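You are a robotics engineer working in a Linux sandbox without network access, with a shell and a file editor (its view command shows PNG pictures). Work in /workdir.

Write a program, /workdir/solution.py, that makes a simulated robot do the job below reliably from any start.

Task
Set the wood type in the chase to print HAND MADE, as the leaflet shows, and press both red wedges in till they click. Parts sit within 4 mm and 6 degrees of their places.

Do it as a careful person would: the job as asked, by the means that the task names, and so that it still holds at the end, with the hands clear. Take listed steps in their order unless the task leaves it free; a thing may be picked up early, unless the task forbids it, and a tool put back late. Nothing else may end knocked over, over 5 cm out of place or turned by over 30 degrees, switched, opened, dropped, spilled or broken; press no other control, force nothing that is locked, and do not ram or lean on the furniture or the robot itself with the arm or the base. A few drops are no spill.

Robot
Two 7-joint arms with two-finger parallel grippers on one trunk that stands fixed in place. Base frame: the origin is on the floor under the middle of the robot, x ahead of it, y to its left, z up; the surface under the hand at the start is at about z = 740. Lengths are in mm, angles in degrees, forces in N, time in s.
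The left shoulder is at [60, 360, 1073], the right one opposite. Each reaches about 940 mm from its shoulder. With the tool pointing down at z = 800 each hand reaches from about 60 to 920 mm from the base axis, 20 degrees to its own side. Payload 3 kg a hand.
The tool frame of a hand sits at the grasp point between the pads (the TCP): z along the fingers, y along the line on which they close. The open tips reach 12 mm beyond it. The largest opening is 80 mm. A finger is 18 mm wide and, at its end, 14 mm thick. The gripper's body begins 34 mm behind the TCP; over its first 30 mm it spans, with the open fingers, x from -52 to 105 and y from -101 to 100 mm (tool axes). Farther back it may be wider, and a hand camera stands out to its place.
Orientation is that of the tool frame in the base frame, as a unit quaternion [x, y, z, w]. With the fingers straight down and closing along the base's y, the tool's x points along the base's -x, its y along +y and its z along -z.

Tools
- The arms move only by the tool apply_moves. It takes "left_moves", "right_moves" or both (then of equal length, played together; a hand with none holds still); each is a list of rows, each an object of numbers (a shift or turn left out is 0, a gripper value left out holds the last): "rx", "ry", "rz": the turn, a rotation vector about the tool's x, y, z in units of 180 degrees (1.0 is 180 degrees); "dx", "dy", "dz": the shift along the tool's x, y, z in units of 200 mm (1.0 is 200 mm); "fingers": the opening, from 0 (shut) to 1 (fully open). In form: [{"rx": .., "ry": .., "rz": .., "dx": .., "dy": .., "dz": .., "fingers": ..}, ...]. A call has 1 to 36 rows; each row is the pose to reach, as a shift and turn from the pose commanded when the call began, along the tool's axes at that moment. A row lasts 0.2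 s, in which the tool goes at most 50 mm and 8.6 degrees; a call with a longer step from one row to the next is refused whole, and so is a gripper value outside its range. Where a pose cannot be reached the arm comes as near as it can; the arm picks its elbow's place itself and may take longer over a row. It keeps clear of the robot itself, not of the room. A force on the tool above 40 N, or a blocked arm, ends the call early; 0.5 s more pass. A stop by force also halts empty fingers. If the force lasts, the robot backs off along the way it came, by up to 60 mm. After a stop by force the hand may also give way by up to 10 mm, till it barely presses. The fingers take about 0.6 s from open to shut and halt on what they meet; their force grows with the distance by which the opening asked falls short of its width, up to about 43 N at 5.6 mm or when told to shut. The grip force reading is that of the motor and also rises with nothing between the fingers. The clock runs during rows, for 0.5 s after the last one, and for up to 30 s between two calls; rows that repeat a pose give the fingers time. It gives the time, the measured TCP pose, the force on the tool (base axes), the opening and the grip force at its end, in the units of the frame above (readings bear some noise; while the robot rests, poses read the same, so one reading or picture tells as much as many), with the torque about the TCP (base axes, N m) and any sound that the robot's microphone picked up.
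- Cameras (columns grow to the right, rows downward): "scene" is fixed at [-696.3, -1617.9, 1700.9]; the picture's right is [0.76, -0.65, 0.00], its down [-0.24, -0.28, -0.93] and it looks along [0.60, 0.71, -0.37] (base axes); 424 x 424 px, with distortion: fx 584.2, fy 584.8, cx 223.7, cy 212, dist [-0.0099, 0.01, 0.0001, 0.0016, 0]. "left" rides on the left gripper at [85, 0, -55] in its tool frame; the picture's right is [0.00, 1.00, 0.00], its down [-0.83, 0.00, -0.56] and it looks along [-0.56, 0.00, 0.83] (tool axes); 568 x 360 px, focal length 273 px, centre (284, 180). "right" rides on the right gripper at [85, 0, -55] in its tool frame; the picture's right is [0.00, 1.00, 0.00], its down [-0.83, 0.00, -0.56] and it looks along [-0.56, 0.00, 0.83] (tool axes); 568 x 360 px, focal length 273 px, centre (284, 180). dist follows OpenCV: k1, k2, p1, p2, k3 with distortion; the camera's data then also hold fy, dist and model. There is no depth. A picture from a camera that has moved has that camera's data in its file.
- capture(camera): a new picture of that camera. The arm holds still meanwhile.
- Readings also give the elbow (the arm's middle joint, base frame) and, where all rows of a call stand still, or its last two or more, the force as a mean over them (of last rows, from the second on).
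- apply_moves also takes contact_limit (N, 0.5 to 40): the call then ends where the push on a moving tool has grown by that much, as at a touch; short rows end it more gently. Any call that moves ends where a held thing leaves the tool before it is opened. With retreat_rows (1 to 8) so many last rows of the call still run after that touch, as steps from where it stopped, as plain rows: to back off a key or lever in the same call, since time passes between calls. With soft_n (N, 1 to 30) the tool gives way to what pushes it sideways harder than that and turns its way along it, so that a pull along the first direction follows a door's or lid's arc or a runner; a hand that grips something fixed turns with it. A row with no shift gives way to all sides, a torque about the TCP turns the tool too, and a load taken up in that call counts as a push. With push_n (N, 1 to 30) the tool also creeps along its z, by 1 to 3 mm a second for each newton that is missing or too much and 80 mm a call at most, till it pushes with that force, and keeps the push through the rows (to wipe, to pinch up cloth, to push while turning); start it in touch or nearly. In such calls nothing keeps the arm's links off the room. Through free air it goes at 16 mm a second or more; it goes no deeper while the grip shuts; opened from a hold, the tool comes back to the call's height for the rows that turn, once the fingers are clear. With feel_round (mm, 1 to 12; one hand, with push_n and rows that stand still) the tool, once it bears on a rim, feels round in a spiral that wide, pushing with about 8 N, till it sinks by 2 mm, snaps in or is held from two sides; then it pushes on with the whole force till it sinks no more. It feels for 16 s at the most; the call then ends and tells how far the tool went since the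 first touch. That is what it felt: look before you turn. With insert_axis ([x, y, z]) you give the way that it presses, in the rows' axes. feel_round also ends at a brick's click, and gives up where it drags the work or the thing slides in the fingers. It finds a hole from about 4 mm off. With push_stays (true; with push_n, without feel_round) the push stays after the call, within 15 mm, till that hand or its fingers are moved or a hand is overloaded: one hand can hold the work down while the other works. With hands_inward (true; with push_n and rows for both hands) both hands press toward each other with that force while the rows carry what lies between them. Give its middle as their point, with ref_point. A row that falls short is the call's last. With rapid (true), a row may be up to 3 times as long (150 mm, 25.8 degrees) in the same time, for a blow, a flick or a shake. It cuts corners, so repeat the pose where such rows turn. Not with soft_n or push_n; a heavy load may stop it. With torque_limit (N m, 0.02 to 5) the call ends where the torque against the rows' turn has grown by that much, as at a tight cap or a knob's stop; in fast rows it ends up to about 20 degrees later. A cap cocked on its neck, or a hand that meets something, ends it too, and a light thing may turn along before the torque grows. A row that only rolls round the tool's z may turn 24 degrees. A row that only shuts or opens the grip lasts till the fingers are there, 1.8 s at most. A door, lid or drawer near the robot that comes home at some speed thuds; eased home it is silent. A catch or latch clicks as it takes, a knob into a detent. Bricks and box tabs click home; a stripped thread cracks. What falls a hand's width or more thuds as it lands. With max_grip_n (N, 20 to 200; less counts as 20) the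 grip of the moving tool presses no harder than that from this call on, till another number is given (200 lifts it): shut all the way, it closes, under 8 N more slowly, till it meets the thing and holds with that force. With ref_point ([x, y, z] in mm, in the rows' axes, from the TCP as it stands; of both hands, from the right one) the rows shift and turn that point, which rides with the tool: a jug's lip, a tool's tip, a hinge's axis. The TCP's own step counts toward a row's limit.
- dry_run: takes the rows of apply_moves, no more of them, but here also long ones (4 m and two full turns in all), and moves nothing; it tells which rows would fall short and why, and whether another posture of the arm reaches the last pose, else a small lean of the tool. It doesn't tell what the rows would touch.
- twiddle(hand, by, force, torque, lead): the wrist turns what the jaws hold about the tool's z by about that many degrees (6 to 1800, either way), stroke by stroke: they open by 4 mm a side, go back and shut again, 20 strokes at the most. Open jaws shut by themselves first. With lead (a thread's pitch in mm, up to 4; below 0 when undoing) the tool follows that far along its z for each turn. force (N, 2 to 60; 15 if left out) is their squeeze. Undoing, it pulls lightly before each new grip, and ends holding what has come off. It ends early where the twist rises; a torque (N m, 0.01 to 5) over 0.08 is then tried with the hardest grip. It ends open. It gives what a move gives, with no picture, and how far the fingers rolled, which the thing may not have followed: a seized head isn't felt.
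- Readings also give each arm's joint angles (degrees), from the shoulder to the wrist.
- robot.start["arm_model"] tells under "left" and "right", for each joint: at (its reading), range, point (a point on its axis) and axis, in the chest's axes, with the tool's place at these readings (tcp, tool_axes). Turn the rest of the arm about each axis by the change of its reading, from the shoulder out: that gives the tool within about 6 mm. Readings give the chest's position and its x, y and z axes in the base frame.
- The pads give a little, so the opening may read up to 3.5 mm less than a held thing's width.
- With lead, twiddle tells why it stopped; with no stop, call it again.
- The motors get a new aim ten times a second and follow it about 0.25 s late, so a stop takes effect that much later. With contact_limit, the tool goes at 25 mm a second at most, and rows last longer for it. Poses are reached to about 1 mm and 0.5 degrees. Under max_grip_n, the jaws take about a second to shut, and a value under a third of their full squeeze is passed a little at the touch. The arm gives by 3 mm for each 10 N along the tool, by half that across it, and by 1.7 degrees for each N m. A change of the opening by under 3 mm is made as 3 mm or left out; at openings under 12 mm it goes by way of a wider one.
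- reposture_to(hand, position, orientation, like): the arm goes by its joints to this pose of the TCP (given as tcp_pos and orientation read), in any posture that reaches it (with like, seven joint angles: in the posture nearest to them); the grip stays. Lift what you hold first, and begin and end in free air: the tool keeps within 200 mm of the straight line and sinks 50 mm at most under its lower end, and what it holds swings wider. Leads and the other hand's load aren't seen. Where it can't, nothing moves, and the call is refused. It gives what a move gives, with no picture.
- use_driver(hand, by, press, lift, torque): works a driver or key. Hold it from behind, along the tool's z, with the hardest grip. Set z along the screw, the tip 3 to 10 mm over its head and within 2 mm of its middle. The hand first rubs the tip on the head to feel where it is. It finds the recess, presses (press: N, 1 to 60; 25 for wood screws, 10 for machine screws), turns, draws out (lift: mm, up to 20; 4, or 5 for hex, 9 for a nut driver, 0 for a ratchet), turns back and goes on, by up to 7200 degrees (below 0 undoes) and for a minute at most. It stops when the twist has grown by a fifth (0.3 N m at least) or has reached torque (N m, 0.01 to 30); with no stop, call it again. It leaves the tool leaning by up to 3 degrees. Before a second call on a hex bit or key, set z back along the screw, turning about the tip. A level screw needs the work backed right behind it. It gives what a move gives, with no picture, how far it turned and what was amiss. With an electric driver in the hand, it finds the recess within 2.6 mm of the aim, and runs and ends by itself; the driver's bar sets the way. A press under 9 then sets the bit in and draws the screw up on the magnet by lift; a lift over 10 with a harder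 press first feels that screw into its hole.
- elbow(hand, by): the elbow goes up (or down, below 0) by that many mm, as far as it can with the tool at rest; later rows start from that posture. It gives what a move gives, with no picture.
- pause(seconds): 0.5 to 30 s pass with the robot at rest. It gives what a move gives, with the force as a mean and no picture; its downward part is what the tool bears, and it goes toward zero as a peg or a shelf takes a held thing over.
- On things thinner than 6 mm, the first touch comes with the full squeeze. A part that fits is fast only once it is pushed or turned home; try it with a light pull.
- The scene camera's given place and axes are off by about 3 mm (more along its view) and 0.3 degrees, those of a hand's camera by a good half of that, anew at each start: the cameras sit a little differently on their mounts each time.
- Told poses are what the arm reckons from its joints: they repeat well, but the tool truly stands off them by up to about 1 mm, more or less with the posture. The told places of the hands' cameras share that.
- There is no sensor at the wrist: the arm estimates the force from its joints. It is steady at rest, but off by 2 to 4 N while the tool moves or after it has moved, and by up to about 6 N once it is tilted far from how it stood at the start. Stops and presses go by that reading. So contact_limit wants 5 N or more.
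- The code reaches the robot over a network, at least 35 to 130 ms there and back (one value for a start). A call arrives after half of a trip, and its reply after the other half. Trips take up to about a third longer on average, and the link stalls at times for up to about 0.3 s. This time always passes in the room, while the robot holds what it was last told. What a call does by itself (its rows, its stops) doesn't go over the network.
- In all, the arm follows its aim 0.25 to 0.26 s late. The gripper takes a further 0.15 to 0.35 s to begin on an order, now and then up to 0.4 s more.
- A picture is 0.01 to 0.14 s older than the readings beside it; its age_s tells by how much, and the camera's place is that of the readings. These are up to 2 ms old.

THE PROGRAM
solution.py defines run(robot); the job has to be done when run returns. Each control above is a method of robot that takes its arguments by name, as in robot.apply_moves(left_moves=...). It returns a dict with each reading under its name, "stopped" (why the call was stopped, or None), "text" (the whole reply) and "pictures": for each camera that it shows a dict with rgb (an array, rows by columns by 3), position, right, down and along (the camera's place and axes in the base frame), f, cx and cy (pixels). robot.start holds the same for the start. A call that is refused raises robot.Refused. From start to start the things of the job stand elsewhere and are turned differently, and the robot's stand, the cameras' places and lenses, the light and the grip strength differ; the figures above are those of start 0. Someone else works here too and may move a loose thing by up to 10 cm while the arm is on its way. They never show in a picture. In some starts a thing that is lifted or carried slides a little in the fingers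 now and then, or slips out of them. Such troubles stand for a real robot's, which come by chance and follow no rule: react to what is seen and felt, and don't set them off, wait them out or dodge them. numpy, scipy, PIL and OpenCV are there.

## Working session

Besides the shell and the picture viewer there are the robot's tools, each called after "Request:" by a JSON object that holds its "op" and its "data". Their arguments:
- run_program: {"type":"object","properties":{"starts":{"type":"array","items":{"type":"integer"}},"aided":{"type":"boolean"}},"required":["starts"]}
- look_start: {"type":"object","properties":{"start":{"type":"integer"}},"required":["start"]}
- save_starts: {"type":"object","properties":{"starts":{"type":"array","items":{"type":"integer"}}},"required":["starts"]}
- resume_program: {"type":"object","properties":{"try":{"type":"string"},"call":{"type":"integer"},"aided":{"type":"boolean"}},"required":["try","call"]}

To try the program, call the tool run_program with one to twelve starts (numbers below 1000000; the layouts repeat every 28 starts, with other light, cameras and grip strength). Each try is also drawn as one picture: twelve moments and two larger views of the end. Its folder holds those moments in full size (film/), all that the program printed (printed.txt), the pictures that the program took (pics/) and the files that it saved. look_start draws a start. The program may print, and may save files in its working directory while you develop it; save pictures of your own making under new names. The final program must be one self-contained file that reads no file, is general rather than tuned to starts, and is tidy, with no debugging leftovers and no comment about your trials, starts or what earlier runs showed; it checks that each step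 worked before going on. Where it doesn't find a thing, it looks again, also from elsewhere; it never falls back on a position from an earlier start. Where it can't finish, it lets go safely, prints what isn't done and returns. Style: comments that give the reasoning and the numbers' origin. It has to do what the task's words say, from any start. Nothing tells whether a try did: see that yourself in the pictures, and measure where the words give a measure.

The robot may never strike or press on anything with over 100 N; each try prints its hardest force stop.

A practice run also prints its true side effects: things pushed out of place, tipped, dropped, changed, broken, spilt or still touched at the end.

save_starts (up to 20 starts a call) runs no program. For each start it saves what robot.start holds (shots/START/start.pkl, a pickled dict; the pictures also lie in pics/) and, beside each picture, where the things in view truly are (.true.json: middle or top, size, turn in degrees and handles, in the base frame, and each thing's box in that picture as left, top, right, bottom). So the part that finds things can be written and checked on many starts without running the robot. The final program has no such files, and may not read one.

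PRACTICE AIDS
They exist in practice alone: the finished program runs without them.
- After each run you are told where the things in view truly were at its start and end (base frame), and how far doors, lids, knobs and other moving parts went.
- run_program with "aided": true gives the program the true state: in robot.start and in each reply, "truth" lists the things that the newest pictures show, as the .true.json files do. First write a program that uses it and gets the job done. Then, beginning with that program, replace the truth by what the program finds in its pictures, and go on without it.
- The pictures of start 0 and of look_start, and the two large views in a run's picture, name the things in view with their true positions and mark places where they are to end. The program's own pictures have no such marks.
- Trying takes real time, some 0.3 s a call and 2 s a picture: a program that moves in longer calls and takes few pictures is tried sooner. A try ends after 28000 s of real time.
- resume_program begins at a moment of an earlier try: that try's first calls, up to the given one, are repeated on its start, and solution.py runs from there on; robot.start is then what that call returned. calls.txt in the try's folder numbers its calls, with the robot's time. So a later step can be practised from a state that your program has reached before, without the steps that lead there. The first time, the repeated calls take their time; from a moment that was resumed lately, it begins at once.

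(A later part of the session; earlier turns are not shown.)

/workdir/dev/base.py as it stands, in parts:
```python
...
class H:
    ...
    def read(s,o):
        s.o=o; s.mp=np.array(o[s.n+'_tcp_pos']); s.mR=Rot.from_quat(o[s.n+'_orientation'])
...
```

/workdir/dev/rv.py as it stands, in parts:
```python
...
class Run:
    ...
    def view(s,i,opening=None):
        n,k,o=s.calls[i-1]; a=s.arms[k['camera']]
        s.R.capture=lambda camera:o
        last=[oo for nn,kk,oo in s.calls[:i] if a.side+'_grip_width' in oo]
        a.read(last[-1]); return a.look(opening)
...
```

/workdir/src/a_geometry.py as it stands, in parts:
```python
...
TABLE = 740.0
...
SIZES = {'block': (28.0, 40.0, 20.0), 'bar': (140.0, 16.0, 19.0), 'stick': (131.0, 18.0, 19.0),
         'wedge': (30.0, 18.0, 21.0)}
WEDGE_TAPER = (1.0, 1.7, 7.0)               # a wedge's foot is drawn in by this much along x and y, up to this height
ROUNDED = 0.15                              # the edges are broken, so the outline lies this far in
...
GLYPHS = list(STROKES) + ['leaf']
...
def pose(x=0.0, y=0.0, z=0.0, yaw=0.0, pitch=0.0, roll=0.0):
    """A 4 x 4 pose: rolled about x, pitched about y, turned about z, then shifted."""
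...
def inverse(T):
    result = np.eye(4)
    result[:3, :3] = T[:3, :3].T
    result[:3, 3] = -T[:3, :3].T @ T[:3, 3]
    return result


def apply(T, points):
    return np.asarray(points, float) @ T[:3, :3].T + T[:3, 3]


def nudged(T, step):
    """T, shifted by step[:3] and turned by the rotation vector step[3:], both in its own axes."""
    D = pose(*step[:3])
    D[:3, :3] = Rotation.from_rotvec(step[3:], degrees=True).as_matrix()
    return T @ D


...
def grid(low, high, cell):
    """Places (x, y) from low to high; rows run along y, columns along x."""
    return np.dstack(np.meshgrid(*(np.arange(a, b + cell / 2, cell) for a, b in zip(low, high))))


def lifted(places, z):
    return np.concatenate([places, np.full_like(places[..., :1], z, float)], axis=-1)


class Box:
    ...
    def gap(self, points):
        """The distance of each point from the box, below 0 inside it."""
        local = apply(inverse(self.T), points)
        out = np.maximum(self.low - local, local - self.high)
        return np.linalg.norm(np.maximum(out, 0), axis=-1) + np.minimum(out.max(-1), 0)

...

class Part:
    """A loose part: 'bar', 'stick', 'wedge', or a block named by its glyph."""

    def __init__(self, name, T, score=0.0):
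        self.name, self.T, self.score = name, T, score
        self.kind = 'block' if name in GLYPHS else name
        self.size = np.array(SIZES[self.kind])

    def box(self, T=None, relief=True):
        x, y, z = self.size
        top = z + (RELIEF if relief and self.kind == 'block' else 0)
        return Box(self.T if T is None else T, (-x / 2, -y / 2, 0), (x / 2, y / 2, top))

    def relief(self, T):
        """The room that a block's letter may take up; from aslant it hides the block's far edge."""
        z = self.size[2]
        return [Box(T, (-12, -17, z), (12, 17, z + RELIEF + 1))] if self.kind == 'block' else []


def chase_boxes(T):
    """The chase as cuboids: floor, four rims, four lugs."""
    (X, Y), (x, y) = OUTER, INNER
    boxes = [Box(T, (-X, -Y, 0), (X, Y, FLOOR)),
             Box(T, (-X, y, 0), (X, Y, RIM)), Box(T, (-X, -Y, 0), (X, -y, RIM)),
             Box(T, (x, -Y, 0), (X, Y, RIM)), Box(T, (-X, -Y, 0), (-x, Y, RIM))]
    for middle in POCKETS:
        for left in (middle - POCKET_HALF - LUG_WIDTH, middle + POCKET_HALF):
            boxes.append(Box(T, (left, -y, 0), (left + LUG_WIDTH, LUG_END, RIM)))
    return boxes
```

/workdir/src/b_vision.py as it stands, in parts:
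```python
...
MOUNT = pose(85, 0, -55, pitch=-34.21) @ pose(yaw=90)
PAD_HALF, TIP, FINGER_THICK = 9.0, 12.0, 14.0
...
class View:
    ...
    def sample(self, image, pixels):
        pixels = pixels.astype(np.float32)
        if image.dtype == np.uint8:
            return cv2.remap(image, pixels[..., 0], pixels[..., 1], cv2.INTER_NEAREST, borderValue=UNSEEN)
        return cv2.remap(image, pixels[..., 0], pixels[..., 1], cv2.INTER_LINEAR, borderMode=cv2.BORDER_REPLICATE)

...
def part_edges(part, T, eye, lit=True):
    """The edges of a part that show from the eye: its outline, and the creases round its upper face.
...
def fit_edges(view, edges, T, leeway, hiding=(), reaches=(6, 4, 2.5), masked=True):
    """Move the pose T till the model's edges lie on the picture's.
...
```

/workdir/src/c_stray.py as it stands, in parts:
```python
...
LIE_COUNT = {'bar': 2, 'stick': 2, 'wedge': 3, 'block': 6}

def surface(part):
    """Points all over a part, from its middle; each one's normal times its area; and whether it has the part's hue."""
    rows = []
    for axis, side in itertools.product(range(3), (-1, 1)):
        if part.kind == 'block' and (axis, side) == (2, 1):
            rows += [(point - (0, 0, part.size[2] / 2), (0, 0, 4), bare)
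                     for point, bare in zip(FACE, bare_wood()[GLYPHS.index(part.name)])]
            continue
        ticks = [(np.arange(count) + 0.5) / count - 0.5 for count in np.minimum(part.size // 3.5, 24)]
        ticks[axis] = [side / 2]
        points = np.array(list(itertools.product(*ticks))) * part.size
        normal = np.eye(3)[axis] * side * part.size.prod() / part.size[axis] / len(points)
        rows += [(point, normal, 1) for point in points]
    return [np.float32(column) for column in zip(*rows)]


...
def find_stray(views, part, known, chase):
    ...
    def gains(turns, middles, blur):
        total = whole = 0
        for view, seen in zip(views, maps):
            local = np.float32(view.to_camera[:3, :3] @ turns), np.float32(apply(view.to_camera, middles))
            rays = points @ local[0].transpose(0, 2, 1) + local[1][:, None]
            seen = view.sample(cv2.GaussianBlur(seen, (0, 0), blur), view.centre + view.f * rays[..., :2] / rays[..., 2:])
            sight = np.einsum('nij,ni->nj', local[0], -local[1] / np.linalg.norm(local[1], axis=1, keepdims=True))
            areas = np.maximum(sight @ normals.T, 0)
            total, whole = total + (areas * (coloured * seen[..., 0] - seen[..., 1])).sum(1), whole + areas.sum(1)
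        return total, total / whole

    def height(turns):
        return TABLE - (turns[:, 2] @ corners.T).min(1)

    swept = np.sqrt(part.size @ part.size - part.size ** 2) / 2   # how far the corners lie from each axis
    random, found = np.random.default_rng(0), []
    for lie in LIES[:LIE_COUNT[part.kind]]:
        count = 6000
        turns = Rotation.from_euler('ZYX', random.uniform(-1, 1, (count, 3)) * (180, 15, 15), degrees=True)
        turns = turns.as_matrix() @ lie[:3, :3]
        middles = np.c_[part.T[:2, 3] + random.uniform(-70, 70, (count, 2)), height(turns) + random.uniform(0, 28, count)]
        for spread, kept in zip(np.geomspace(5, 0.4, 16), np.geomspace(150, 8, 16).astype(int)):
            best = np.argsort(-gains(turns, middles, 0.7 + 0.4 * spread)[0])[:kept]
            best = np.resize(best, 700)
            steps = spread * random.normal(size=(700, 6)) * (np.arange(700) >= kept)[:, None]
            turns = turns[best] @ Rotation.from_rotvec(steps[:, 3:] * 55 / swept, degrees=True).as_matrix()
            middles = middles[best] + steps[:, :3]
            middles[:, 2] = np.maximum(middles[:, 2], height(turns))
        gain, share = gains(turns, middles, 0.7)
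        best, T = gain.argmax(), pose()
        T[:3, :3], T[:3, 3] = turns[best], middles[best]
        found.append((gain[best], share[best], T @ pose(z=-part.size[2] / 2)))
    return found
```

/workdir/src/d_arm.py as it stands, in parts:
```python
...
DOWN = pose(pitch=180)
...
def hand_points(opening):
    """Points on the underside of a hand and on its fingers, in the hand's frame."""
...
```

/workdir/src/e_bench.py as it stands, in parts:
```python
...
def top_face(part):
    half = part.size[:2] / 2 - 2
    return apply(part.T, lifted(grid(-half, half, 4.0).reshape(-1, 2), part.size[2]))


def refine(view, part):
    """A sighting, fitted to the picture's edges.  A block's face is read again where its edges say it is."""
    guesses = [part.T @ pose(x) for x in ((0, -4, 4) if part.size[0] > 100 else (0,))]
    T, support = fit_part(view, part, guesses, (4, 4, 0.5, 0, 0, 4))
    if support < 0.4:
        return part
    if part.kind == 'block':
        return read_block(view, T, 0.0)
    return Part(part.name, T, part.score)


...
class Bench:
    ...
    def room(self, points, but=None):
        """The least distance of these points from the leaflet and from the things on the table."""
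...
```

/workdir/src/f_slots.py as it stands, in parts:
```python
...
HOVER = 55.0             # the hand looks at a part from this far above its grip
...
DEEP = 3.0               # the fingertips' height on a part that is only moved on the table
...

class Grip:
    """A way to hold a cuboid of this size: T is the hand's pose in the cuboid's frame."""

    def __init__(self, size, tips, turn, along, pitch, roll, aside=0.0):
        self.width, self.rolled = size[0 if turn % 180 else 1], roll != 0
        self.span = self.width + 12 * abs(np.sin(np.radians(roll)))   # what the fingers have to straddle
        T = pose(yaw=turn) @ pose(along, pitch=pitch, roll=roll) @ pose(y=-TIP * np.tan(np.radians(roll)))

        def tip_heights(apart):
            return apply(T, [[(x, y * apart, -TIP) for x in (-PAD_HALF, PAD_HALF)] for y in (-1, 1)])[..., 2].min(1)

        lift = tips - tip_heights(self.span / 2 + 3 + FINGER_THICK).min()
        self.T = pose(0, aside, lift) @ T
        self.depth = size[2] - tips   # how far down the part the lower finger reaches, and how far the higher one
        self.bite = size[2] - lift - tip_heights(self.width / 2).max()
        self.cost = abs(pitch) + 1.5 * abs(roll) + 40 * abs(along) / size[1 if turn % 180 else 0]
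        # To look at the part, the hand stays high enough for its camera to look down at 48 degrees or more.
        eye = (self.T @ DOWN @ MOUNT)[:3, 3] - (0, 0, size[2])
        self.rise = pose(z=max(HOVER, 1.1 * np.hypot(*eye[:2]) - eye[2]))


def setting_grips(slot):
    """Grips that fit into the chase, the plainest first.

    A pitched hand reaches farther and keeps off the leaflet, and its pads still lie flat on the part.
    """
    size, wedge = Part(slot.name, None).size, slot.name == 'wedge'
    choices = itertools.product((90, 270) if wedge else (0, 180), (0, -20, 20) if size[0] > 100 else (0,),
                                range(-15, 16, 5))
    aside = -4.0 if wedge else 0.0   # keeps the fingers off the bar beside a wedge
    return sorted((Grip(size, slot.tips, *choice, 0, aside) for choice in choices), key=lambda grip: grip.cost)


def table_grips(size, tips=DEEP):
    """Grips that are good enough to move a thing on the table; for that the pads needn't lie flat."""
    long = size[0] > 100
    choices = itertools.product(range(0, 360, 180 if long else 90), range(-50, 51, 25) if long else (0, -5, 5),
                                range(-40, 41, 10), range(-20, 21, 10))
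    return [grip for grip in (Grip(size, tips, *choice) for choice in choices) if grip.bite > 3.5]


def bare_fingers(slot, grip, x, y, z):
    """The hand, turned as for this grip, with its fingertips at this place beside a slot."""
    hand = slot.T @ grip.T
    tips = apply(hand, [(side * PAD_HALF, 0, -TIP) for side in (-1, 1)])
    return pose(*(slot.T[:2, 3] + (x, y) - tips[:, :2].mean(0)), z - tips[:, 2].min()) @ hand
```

```bash
cd /workdir && cat dev/rec.py dev/t2.py dev/st.py dev/plan.py dev/sum.sh dev/lib.py; ls runs | tail -30
```

```text
# ======================= development only: recorder =======================
import pickle, traceback, time
np.set_printoptions(suppress=True, precision=2, linewidth=200)
LOGF = None
def log(*a):
    print(*a, file=LOGF, flush=True)
class Rec:
    def __init__(s, robot):
        s.r, s.start, s.Refused, s.calls, s.truth = robot, robot.start, robot.Refused, [], robot.start.get('truth', [])
    def __getattr__(s, name):
        def call(**k):
            o = getattr(s.r, name)(**k)
            s.calls.append((name, k, {a: b for a, b in o.items()}))
            if name == 'capture':
                s.truth = o.get('truth') or []
                ch = [t for t in s.truth if 'chase' in t['name']]
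                if ch:
                    C = pose(*ch[0]['centre'][:2], TABLE, ch[0]['yaw']); ins = [(t, apply(inverse(C), t['centre'])) for t in s.truth]
                    log('   #%d pic' % len(s.calls), ch[0]['centre'][:2], ch[0]['yaw'], '; '.join('%s %.0f,%.0f,%.0f y%.0f' % (t['name'].replace('letter ', '').replace(' block', '').split()[-1], *p, wrap(t['yaw'] - ch[0]['yaw'], 180)) for t, p in ins if abs(p[0]) < 95 and abs(p[1]) < 81 and t is not ch[0]))
                else: log('   #%d pic' % len(s.calls))
            if name == 'reposture_to':
                h = k['hand']; log('   #%d t%.0f %s swing' % (len(s.calls), o['t'], h[0]), o[h + '_tcp_pos'], 'j', [round(j) for j in o[h + '_joint angles']], o['stopped'] or '')
            if name == 'apply_moves':
                h = 'left' if 'left_moves' in k else 'right'
                extra = {a: b for a, b in o.items() if a not in s.start and a != 'truth' and 'joints allow' not in a and 'mean force' not in a and 'stopped in' not in a}
                log('   #%d t%.0f %s n%d' % (len(s.calls), o['t'], h[0], len(k[h + '_moves'])), o[h + '_tcp_pos'], 'F', o[h + '_ft_force'], 'w', o[h + '_grip_width'], 'j', [round(j) for j in o[h + '_joint angles']], (o['stopped'] or '')[:90], extra or '')
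            return o
        return call
_run = run
def run(robot):
    global LOGF, REC
    LOGF = open('log.txt', 'w'); REC = Rec(robot)
    try:
        globals().get('trial', _run)(REC)
    except Exception:
        log(traceback.format_exc()); print(traceback.format_exc()[-80:])
    pickle.dump(({a: b for a, b in robot.start.items()}, REC.calls), open('rec.pkl', 'wb'))

# development: lets parts fall on purpose, to gather pictures of strays
import random as _random
def trial(robot):
    job = Job(robot); rnd = _random.Random(int(robot.start['left_tcp_pos'][0] * 100))
    job.survey()
    for slot in job.slots[:rnd.choice([5, 7, 9, 12])]:
        job.fill(slot)
    bench = job.bench
    for n in range(7):
        cands = [p for p in bench.loose if p.name not in 'TL']
        rnd.shuffle(cands)
        cands.sort(key=lambda p: (p.kind != ['bar', 'block', 'wedge', 'block', 'block', 'wedge', 'bar'][n]))
        for part in cands:
            holds = [h for h in job.holds(part, [Grip(part.size, 11, t, 0, 0, 0) for t in ((90, 270) if part.kind == 'wedge' else (0, 180))])]
            if not holds: continue
            arm, grip = holds[0]
            for _ in range(30):
                T = bench.chase @ pose(rnd.uniform(-100, 100), rnd.uniform(-85, 85), CARRY, rnd.uniform(0, 360))
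                if arm.reaches(T @ grip.T, 20) and bench.room(apply(T, top_face(Part(part.name, pose(z=-part.size[2]))))) > 3 and bench.leaflet.gap(apply(T @ grip.T, hand_points(80))).min() > 20: break
            else: continue
            try:
                part = job.sight(part, arm, grip)
                if not part: break
                job.take(part, arm, grip); job.travel(arm, T @ grip.T, speed=EASY)
                arm.go(arm.aim, opening=grip.span + 30, wait=2); arm.load = None; arm.rise(60)
            except Trouble as e:
                log('TROUBLE', e); job.empty_hands(); job.sought = None; break
            part.T = T
            first = len(REC.calls)
            views = job.look_round(T[:2, 3] + (rnd.uniform(-25, 25), rnd.uniform(-25, 25)))
            for v in views: bench.follow_chase(v); bench.follow_type(v)
            known = bench.loose + [Part(p.name, bench.chase @ p.T) for p in bench.set]
            pickle.dump((part.name, T, first, len(REC.calls), [(p.name, p.T) for p in known], bench.chase), open('stray%d.pkl' % n, 'wb'))
            f = max(find_stray(views, part, known, bench.chase), key=lambda f: f[0])
            log('stray', part.name, '%.2f' % f[1], apply(f[2], (0, 0, 10)), f[2][2, :3])
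            bench.loose.append(Part(part.name, f[2])); bench.loose[-1].name = part.name
            bench.set.append(Part(part.name, inverse(bench.chase) @ f[2])); bench.loose.pop(); job.sought = None
            break
from rv import *
import glob,os,time,sys
def cases(pat='016*'):
    out=[]
    for run in sorted(glob.glob('/workdir/runs/'+pat)):
        fn='/tmp/st_%s.pkl'%os.path.basename(run)
        if not os.path.exists(fn):
            r=Run(os.path.basename(run)); D=[]
            for f in sorted(glob.glob(run+'/stray*.pkl')):
                name,T,a,b,known,chase=pickle.load(open(f,'rb'))
                ids=[i for i in r.pics() if a<i<=b]; views=[r.view(i) for i in ids]
                tr=[t for i in ids for t in r.truth(i) if t[0]==name]
                t=min(tr,key=lambda t:np.linalg.norm(t[1][:2]-T[:2,3])+100*any(k==name and np.linalg.norm(t[1]-apply(K,(0,0,10)))<5 for k,K in known))
                D.append((run[-7:]+f[-5],name,T,views,known,chase,t))
            pickle.dump(D,open(fn,'wb'))
        out+=pickle.load(open(fn,'rb'))
    return out
if __name__=='__main__':
  ims=[]; C=cases(); sel=list(map(int,sys.argv[1:])) or range(len(C))
  for n in sel:
    tag,name,T,views,known,chase,t=C[n]
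    p=Part(name,T); F=find_stray(views,p,[Part(*k) for k in known],chase); F.sort(key=lambda f:-f[0]); g,s,Tf=F[0]
    mid=apply(Tf,(0,0,(p.size[2]+3*(p.kind=='block'))/2)); tilt=np.degrees(np.arccos(Tf[2,2]))
    print(n,tag,name,'%.2f'%s,'err',(mid-t[1]).round(1),'z%.0f tilt %.0f/%s'%(t[1][2],tilt,t[3]['tilt']),'yaw %.0f'%wrap(heading(Tf)-t[2],180),' '.join('%.0f:%.0f'%(f[0],np.degrees(np.arccos(f[2][2,2]))) for f in F),flush=True)
    v=views[1]; c=v.project(mid).astype(int); x0,y0=np.clip(c-75,0,(568-150,360-150))
    im=show(v,[(apply(Tf,part_edges(p,Tf,v.eye).points[::2]),(255,255,0))],(x0,y0,x0+150,y0+150),1.5); cv2.putText(im,str(n),(2,14),0,0.5,(255,255,255)); ims.append(im)
  save(ims,7)
from lays import *
for s in map(int,sys.argv[1:]) if sys.argv[1:] else range(28):
    j=layout(s); b=j.bench; C=b.chase
    out=[]; t=time.time()
    for slot in leaflet_steps():
        try:
            part,arm,grip,place=j.choose(slot); o=''
            def check(goal):
                arm.aim=arm.rest; arm.load=None
                if j.route(arm,grip.rise@part.T@grip.T) is None: out.append('NOROUTE0')
                arm.aim=pose(z=CARRY)@part.T@grip.T; arm.load=part,grip
                if j.route(arm,goal@grip.T) is None: out.append('NOROUTE')
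                arm.load=None
            if place is not None:
                check(pose(z=CARRY)@place)
                o='%s%d%s>'%(arm.side[0],grip.cost,'R'*grip.rolled); part.T=place; part,arm,grip,place=j.choose(slot)
            if grip.cost or o: out.append(slot.name+':'+o+'%s%d'%(arm.side[0],grip.cost))
            b.loose.remove(part); check(C@slot.above)
            if slot.name=='bar':
                h=C@(bare_fingers(slot,grip,0,-48,9) if slot.clear==FLOOR else bare_fingers(slot,grip,-45,-7,22))
                g=b.leaflet.gap(apply(h,hand_points(0))).min()
                if not arm.reaches(h,3) or g<8: out.append('FINGERS(%d,%d)'%(arm.stretch(h),g))
        except Trouble as e:
            if 'seen' not in str(e): out.append(slot.name+':FAIL'+str([p.T[:2,3].round().tolist() for p in b.loose if p.name==slot.name]))
    print(s,'%.0fs'%(time.time()-t),C[:2,3].round(),round(heading(C)),' '.join(out))
#!/bin/bash
# sum.sh NNN : troubles and doubtful checks in a batch
for d in /workdir/runs/$1_*; do echo "--- $(basename $d)"; grep -hE "TROUBLE|bar height|pressed|Error|stray|not done" $d/log.txt | cut -c1-150 | uniq -c | head -${2:-14}; awk '/^hold/ && $0 ~ /\] 0\.[0-6]/' $d/log.txt | cut -c1-120; done
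import glob
for _f in sorted(glob.glob('/workdir/src/*.py')): exec(compile(open(_f).read(),_f,'exec'))
np.set_printoptions(suppress=True,precision=2,linewidth=200)
def toolof(d):
    T=np.eye(4); p=d['pic']
    T[:3,:3]=np.array([p['right'],p['down'],p['along']]).T@MOUNT[:3,:3].T
    u,_,v=np.linalg.svd(T[:3,:3]); T[:3,:3]=u@v
    T[:3,3]=d['tcp']; return T
003_start0
004_start0
005_start0
005_start3
005_start5
006_start3
007_start3
008_start3
009_start5
010_start5
011_start5
012_start5
012_start9
013_start9
014_start0
014_start1
014_start2
014_start3
014_start4
014_start9
015_start0
015_start12
015_start4
015_start6
016_start1
016_start10
016_start11
016_start3
016_start5
016_start9
```

View /workdir/start0/pics/000_scene.png

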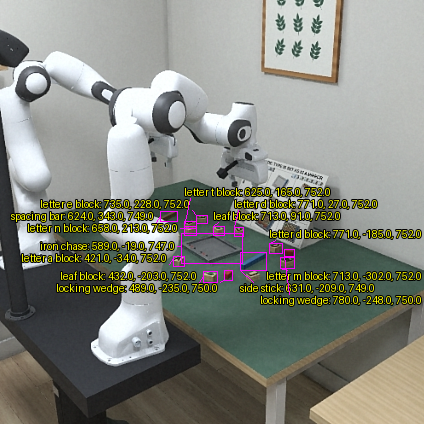

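```bash
cd /workdir && cat dev/rv.py dev/lays.py dev/x9.py; ls runs/015_start0; grep -h "TROUBLE" runs/01[4-6]*/log.txt | cut -c1-120 | sort | uniq -c
```

```text
from lib import *
import pickle, itertools
NAME=lambda n: 'leaf' if n.startswith('leaf') else n.split()[1].upper() if n.startswith('letter') else {'locking wedge':'wedge','side stick':'stick','spacing bar':'bar','iron chase':'chase'}[n]
class Run:
    def __init__(s,run,cal=None):
        s.start,s.calls=pickle.load(open(f'/workdir/runs/{run}/rec.pkl','rb'))[:2]
        class R: start=s.start
        s.R=R; s.arms={h:Arm(R,h) for h in ('left','right')}
        for h,a in s.arms.items():
            if cal: c=Run(cal).arms[h]; a.mount,a.cast,a.told_off=c.mount,c.cast,c.told_off; continue
            ps=[o['pictures'][h] for n,k,o in s.calls if n=='capture' and k['camera']==h][:4]
            a.calibrate(ps)
    def pics(s): return [i+1 for i,(n,k,o) in enumerate(s.calls) if n=='capture']
    def view(s,i,opening=None):
        n,k,o=s.calls[i-1]; a=s.arms[k['camera']]
        s.R.capture=lambda camera:o
        last=[oo for nn,kk,oo in s.calls[:i] if a.side+'_grip_width' in oo]
        a.read(last[-1]); return a.look(opening)
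    def truth(s,i):
        return [(NAME(t['name']),np.array(t['centre'],float),t['yaw'],t) for t in s.calls[i-1][2].get('truth') or []]
def show(v,pts=(),crop=None,scale=3,lab=False):
    im=np.uint8(np.clip(v.rgb*(110/max(40,np.median(v.rgb))),0,255)) if not lab else np.uint8([[0,90,0],[160,160,160],[230,200,120],[160,90,30],[255,0,0],[0,0,255],[0,255,0]]+[[0,0,0]]*249)[v.label]
    x0,y0,x1,y1=crop or (0,0,im.shape[1],im.shape[0])
    im=cv2.resize(im[y0:y1,x0:x1],None,fx=scale,fy=scale,interpolation=cv2.INTER_CUBIC if not lab else cv2.INTER_NEAREST)
    for P,col in pts:
        for p in (v.project(P)+0.5-(x0,y0))*scale: cv2.circle(im,(int(p[0]),int(p[1])),1,col,-1)
    return np.ascontiguousarray(im[::-1,::-1])
def save(ims,cols=2,fn='/workdir/dev/m.png'):
    h=max(i.shape[0] for i in ims); w=max(i.shape[1] for i in ims); W=np.zeros((h*((len(ims)+cols-1)//cols),w*cols,3),np.uint8)
    for n,i in enumerate(ims): W[n//cols*h:n//cols*h+i.shape[0],n%cols*w:n%cols*w+i.shape[1]]=i
    cv2.imwrite(fn,W[...,::-1])
from ft import *
import os
def layout(s):
    V,parts,C=startviews(s); st=pickle.load(open(f'/workdir/shots/{s}/start.pkl','rb'))
    class R: start=st
    j=Job(R); b=j.bench; b.chase=C; b.loose=parts; fn=f'/tmp/lay{s}.pkl'
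    if not os.path.exists(fn):
        L=find_leaflet([v for _,v in V]); ex=[]
        for v in V:
            for f in find_blocks(v[1],TABLE):
                if f.score>0.8 and not any(same_thing(f,p) for p in parts+ex) and on_table(v[1],f): ex.append(f)
        pickle.dump((L.T,[(f.name,f.T) for f in ex]),open(fn,'wb'))
    T,ex=pickle.load(open(fn,'rb')); parts+=[Part(*e) for e in ex]
    b.leaflet=Box(T,(0,-LEAFLET_HALF,-150),(300,LEAFLET_HALF,300)); return j
from st import *
C=cases()
for n,(tag,name,T,views,known,chase,t) in enumerate(C):
    if name not in ('bar','wedge'): continue
    fn='/tmp/F%d.pkl'%n; p=Part(name,T)
    if not os.path.exists(fn): pickle.dump(find_stray(views,p,[Part(*k) for k in known],chase),open(fn,'wb'))
    Tf=max(pickle.load(open(fn,'rb')),key=lambda f:f[0])[2]
    h=p.size[2]/2; out=[]
    for roll in (0,90,180,270):
        A=Tf@pose(z=h)@pose(roll=roll)@pose(z=-h)
        out.append('%3.0f:'%np.degrees(np.arccos(A[2,2]))+'/'.join('%.2f'%np.mean([fit_edges(v,part_edges(p,A,v.eye,False),A,L,reaches=(4,2.5))[1] for v in views]) for L in ((1,1,1,1,1,1),(1.5,1.5,1.5,3,3,3))))
    print(n,name,t[3]['tilt'],'  '.join(out))
calls.txt
film
film.png
log.txt
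pics
printed.txt
rec.pkl
solution.py
      1 TROUBLE A it is no longer where it was
      1 TROUBLE A it is not to be seen
      1 TROUBLE A stopped in row 5 (left hand): the force on the tool changed by as much as was asked; the commanded pose now li
      1 TROUBLE D it is no longer where it was
      1 TROUBLE E stopped in row 14 (left hand): the held thing left the tool; the commanded pose is now the measured one
      1 TROUBLE M stopped in row 2 (right hand): the held thing left the tool; the commanded pose is now the measured one
      8 TROUBLE bar it is no longer where it was
      1 TROUBLE leaf it does not go down into its place
      1 TROUBLE leaf it has slid too far in the fingers
      2 TROUBLE leaf it is no longer where it was
     11 TROUBLE leaf out of reach
      1 TROUBLE leaf stopped in row 5 (left hand): the held thing left the tool; the commanded pose is now the measured one
      1 TROUBLE stick stopped in row 4 (right hand): the held thing left the tool; the commanded pose is now the measured one
      1 TROUBLE stick the fingers closed to 0.0 mm
      1 TROUBLE stopped in row 12 (right hand): the held thing left the tool; the commanded pose is now the measured one
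      1 TROUBLE stopped in row 2 (right hand): the held thing left the tool; the commanded pose is now the measured one
      1 TROUBLE stopped in row 9 (left hand): the held thing left the tool; the commanded pose is now the measured one
```

```bash
cd /workdir && cp -r src old/src_v16 && python3 - <<'EOF'
import re
def sub(fn, a, b, n=1):
    s=open(fn).read(); assert s.count(a)>=1, (fn,a); open(fn,'w').write(s.replace(a,b,n))

# ---- geometry
f='src/a_geometry.py'
sub(f,"WEDGE_TAPER = (1.0, 1.7, 7.0) ","WEDGE_TAPER = (0.6, 1.9, 4.5) ")
sub(f,'''class Part:
    """A loose part: 'bar', 'stick', 'wedge', or a block named by its glyph."""

    def __init__(self, name, T, score=0.0):
        self.name, self.T, self.score = name, T, score
        self.kind = 'block' if name in GLYPHS else name
        self.size = np.array(SIZES[self.kind])
''','''# A part that has fallen may rest on any of its faces.
LIES = [pose(), pose(roll=90), pose(pitch=90), pose(roll=-90), pose(pitch=-90), pose(pitch=180)]


def nearest_lie(T):
    return max(LIES, key=lambda lie: T[2, :3] @ lie[2, :3])


class Part:
    """A loose part: 'bar', 'stick', 'wedge', or a block named by its glyph."""

    def __init__(self, name, T, score=0.0):
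        self.name, self.T, self.score = name, T, score
        self.kind = 'block' if name in GLYPHS else name
        self.size, self.long = np.array(SIZES[self.kind]), self.kind in ('bar', 'stick')
        self.handled = False   # once it has been in the fingers it may lie anyhow
''')
sub(f,'''if self.kind == 'block' else []

''','''if self.kind == 'block' else []

    def rolled(self, T, angle):
        """The pose T, rolled about the line through the part's middle."""
        return T @ pose(z=self.size[2] / 2, roll=angle) @ pose(z=-self.size[2] / 2)

    def resting(self, turn, place):
        """The part's pose with this turn, its middle over a place and its lowest corner on the table."""
        corners = self.box(turn).corners()
        return pose(*(place - corners[:, :2].mean(0)), TABLE - corners[:, 2].min()) @ turn

    def stands(self):
        """Whether it stands upright on the table, as nearly as pictures can tell."""
        return self.T[2, 2] > 0.97 and self.box().corners()[::2, 2].max() < TABLE + 5

    def turns_left(self, T):
        """How many quarter turns between the fingers would stand it upright.

        A bar is too long to be held by its ends, so from its side it has to go by way of standing on end.
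        """
        axis = np.abs(T[2, :3]).argmax()
        return (1, 2, 0)[axis] if self.long else (1, 1, 2 * int(T[2, 2] < 0))[axis]

''')

# ---- stray finder
f='src/c_stray.py'
s=open(f).read(); s=s[s.index('def surface'):]; open(f,'w').write(s)
sub(f,'''    for lie in LIES[:LIE_COUNT[part.kind]]:
        count = 6000
''','''    count = 6000
    for lie in LIES[:{'stick': 1, 'bar': 3, 'wedge': 3, 'block': 6}[part.kind]]:   # the others look like these
''')
sub(f,'''        middles = np.c_[part.T[:2, 3] + random.uniform(-70, 70, (count, 2)), height(turns) + random.uniform(0, 28, count)]
''','''        middles = np.c_[part.T[:2, 3] + random.uniform(-70, 70, (count, 2)),
                        height(turns) + random.uniform(0, 28, count)]
''')
sub(f,'''            seen = view.sample(cv2.GaussianBlur(seen, (0, 0), blur), view.centre + view.f * rays[..., :2] / rays[..., 2:])
''','''            pixels = view.centre + view.f * rays[..., :2] / rays[..., 2:]
            seen = view.sample(cv2.GaussianBlur(seen, (0, 0), blur), pixels)
''')
sub(f,'''    return found''','''    _, share, T = max(found, key=lambda fit: fit[0])
    return right_way_up(views, part, T), float(share)


def right_way_up(views, part, T):
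    """A plain part is nearly square across, so its colour doesn't tell which face is up; its edges do."""
    if part.kind == 'block':
        return T

    def merit(lie):
        support = np.mean([fit_edges(view, part_edges(part, lie, view.eye, False), lie, (1.5, 1.5, 1.5, 3, 3, 3),
                                     reaches=(4, 2.5))[1] for view in views])
        return support + 0.03 * lie[2, 2]   # in doubt, it hasn't toppled

    lies = [part.rolled(T, angle) for angle in (0, 90, 180, 270)]
    return max(lies, key=(lambda lie: lie[2, 2]) if part.kind == 'stick' else merit)
''')

# ---- grips
f='src/f_slots.py'
s=open(f).read()
a=s.index('class Grip:'); b=s.index('def bare_fingers')
s=s[:a]+'''class Grip:
    """A way to hold a part that rests in this lie.  T is the hand's pose in the part's frame."""

    def __init__(self, part, lie, tips, turn, along, pitch, roll, aside=0.0):
        # The grip is laid out on the upright cuboid that the part then makes; base is that cuboid's frame.
        own = part.box(relief=lie is not LIES[0])
        size = np.abs(lie[:3, :3]) @ (own.high - own.low)
        base = pose(z=own.high[2] / 2) @ inverse(lie) @ pose(z=-size[2] / 2)
        self.width, length = size[:2] if turn % 180 else size[1::-1]
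        self.rolled = roll != 0
        self.span = self.width + 12 * abs(np.sin(np.radians(roll)))   # what the fingers have to straddle
        T = pose(yaw=turn) @ pose(along, pitch=pitch, roll=roll) @ pose(y=-TIP * np.tan(np.radians(roll)))

        def tip_heights(apart):
            return apply(T, [[(x, y * apart, -TIP) for x in (-PAD_HALF, PAD_HALF)] for y in (-1, 1)])[..., 2].min(1)

        lift = tips - tip_heights(self.span / 2 + 3 + FINGER_THICK).min()
        held = pose(0, aside, lift) @ T
        self.T, self.before = base @ held, base @ pose(z=size[2] - tips + 8) @ held
        self.points = apply(self.T, hand_points(self.span + 6))
        bite = size[2] - lift - tip_heights(self.width / 2).max()   # how far down the part both fingers reach
        self.sound = bite > 3.5 and part.box(pose()).gap(self.points).min() > 0.5
        self.cost = abs(pitch) + 1.5 * abs(roll) + 40 * abs(along) / length + 3 * max(14 - bite, 0)
        # To look at the part, the hand stays high enough for its camera to look down at 48 degrees or more.
        eye = (held @ DOWN @ MOUNT)[:3, 3] - (0, 0, size[2])
        self.rise = pose(z=max(HOVER, 1.1 * np.hypot(*eye[:2]) - eye[2]))


def setting_grips(slot):
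    """Grips that fit into the chase, the plainest first.

    A pitched hand reaches farther and keeps off the leaflet, and its pads still lie flat on the part.
    """
    part, wedge = Part(slot.name, None), slot.name == 'wedge'
    choices = itertools.product((90, 270) if wedge else (0, 180), (0, -20, 20) if part.long else (0,),
                                range(-15, 16, 5))
    aside = -4.0 if wedge else 0.0   # keeps the fingers off the bar beside a wedge
    return sorted((Grip(part, LIES[0], slot.tips, *choice, 0, aside) for choice in choices), key=lambda grip: grip.cost)


def table_grips(part, rolls=range(-20, 21, 10)):
    """Grips that are good enough to move a part as it lies; for that the pads needn't lie flat."""
    lie = nearest_lie(part.T)
    length, _, height = np.abs(lie[:3, :3]) @ part.size
    choices = itertools.product([max(height - depth, DEEP) for depth in (20, 12, 8)],
                                range(0, 360, 180 if length > 100 else 90),
                                range(-60, 61, 30) if length > 100 else (0, -6, 6), range(-45, 46, 15), rolls)
    return [grip for grip in (Grip(part, lie, *choice) for choice in choices) if grip.sound]


def upturns(part):
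    """Grips on a toppled part, each with a tilt to let it go at, so that it comes a quarter turn nearer to upright.

    So near the table the hand can hardly pitch by a whole quarter turn.  But the part falls the rest of the way if
    that is little more than half the tilt at which it would tip back.
    """
    lie, found = nearest_lie(part.T), []
    for grip, way in itertools.product(table_grips(part, rolls=(0,)), (1, -1)):
        axis = np.r_[0, 0, 0, way * grip.T[:3, 1]]
        new = nudged(lie, 90 * axis)
        if part.turns_left(new) < part.turns_left(lie):
            tipping = np.degrees(np.arctan2(np.abs(lie[2, :3]) @ part.size, np.abs(new[2, :3]) @ part.size))
            tilts = [nudged(lie, (90 - short) * axis) for short in np.arange(0, 0.55 * tipping, 7.5)]
            found += [(grip, tilt) for tilt in tilts
                      if apply(part.resting(tilt, (0, 0)), grip.points)[:, 2].min() > TABLE + DEEP][:1]
    return sorted(found, key=lambda upturn: upturn[0].cost)


'''+s[b:]
open(f,'w').write(s)

f='src/e_bench.py'
sub(f,'''        half = part.size[:2] / 2
        return self.room(apply(T, lifted(grid(-half, half, 4.0).reshape(-1, 2), 3)), but=part) > 10
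''','''        return self.room(apply(T @ pose(z=part.size[2] / 2), surface(part)[0]), but=part) > 10
''')
sub(f,"((0, -4, 4) if part.size[0] > 100 else (0,))","((0, -4, 4) if part.long else (0,))")
EOF
grep -h " w " runs/015_start0/log.txt | awk '{for(i=1;i<=NF;i++) if($i=="w") print $(i+1)}' | sort -n | uniq -c | awk '{printf "%s:%s ",$2,$1}'; grep -h "^hold\|^==\|^shows\|^seat" runs/015_start0/log.txt | head -24 | cut -c1-150
```

```text
0.0:9 15.1:12 17.1:6 21.0:2 21.3:2 23.0:3 27.2:5 29.1:14 29.7:2 30.2:2 32.2:2 33.3:3 35.0:6 38.9:62 40.0:4 42.0:2 43.7:2 44.0:2 45.1:30 53.8:2 54.0:18 79.8:2 80.1:24 == stick right [ 631.74 -208.77] cost 0 None
hold stick [-0.53 -0.1   0.09  0.04  0.22  0.17] 1.00 [580.02 -88.08 776.31]
seat stick lowest 5.5 [-0.2  0.5  0.6] chase 0.86 [588.24 -19.37 739.76] -93.7
shows stick 132 1.00
== H left [372.51 276.68] cost 0 None
hold H [-0.06  0.01 -0.18 -0.01  0.2   0.01] 1.00 [628.5  -61.64 776.32]
seat H lowest 5.5 [-0.4  1.1 -0.1] chase 0.81 [588.19 -19.07 740.63] -93.4
shows H H 0.82 [0. 0.] 0
== A left [420.98 -33.69] cost 0 None
hold A [-0.1   0.03  0.26 -0.02  0.93  0.01] 0.97 [630.76 -34.23 776.56]
seat A lowest 5.5 [-0.1  1.3  0.2] chase 0.69 [588.32 -19.36 740.62] -93.5
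shows A A 0.91 [-0.06  1.  ] 0
== N left [659.17 211.84] cost 0 None
hold N [-0.44  0.02  0.05 -0.02  0.74  0.  ] 1.00 [632.57  -6.95 775.94]
seat N lowest 5.5 [-0.3  0.5 -0.6] chase 0.74 [588.64 -18.87 740.42] -93.7
shows N N 0.87 [2.   0.13] 0
== D left [770.65  28.85] cost 10 None
hold D [-0.1   0.01  0.06 -0.02 -0.07  0.02] 0.99 [634.13  21.89 776.94]
seat D lowest 5.5 [-0.7  0.6 -0.2] chase 0.74 [588.64 -18.89 740.18] -93.7
shows D D 0.88 [0.93 1.06] 0
== leaf left [712.46  91.12] cost 0 None
hold leaf [-0.59  0.04 -0.23  0.    0.89 -0.01] 0.99 [636.6   50.61 775.86]
seat leaf lowest 5.5 [ 0.2  0.2 -0.1] chase 0.64 [588.48 -18.42 740.54] -93.8
shows leaf leaf 0.96 [1.   0.07] 0
```

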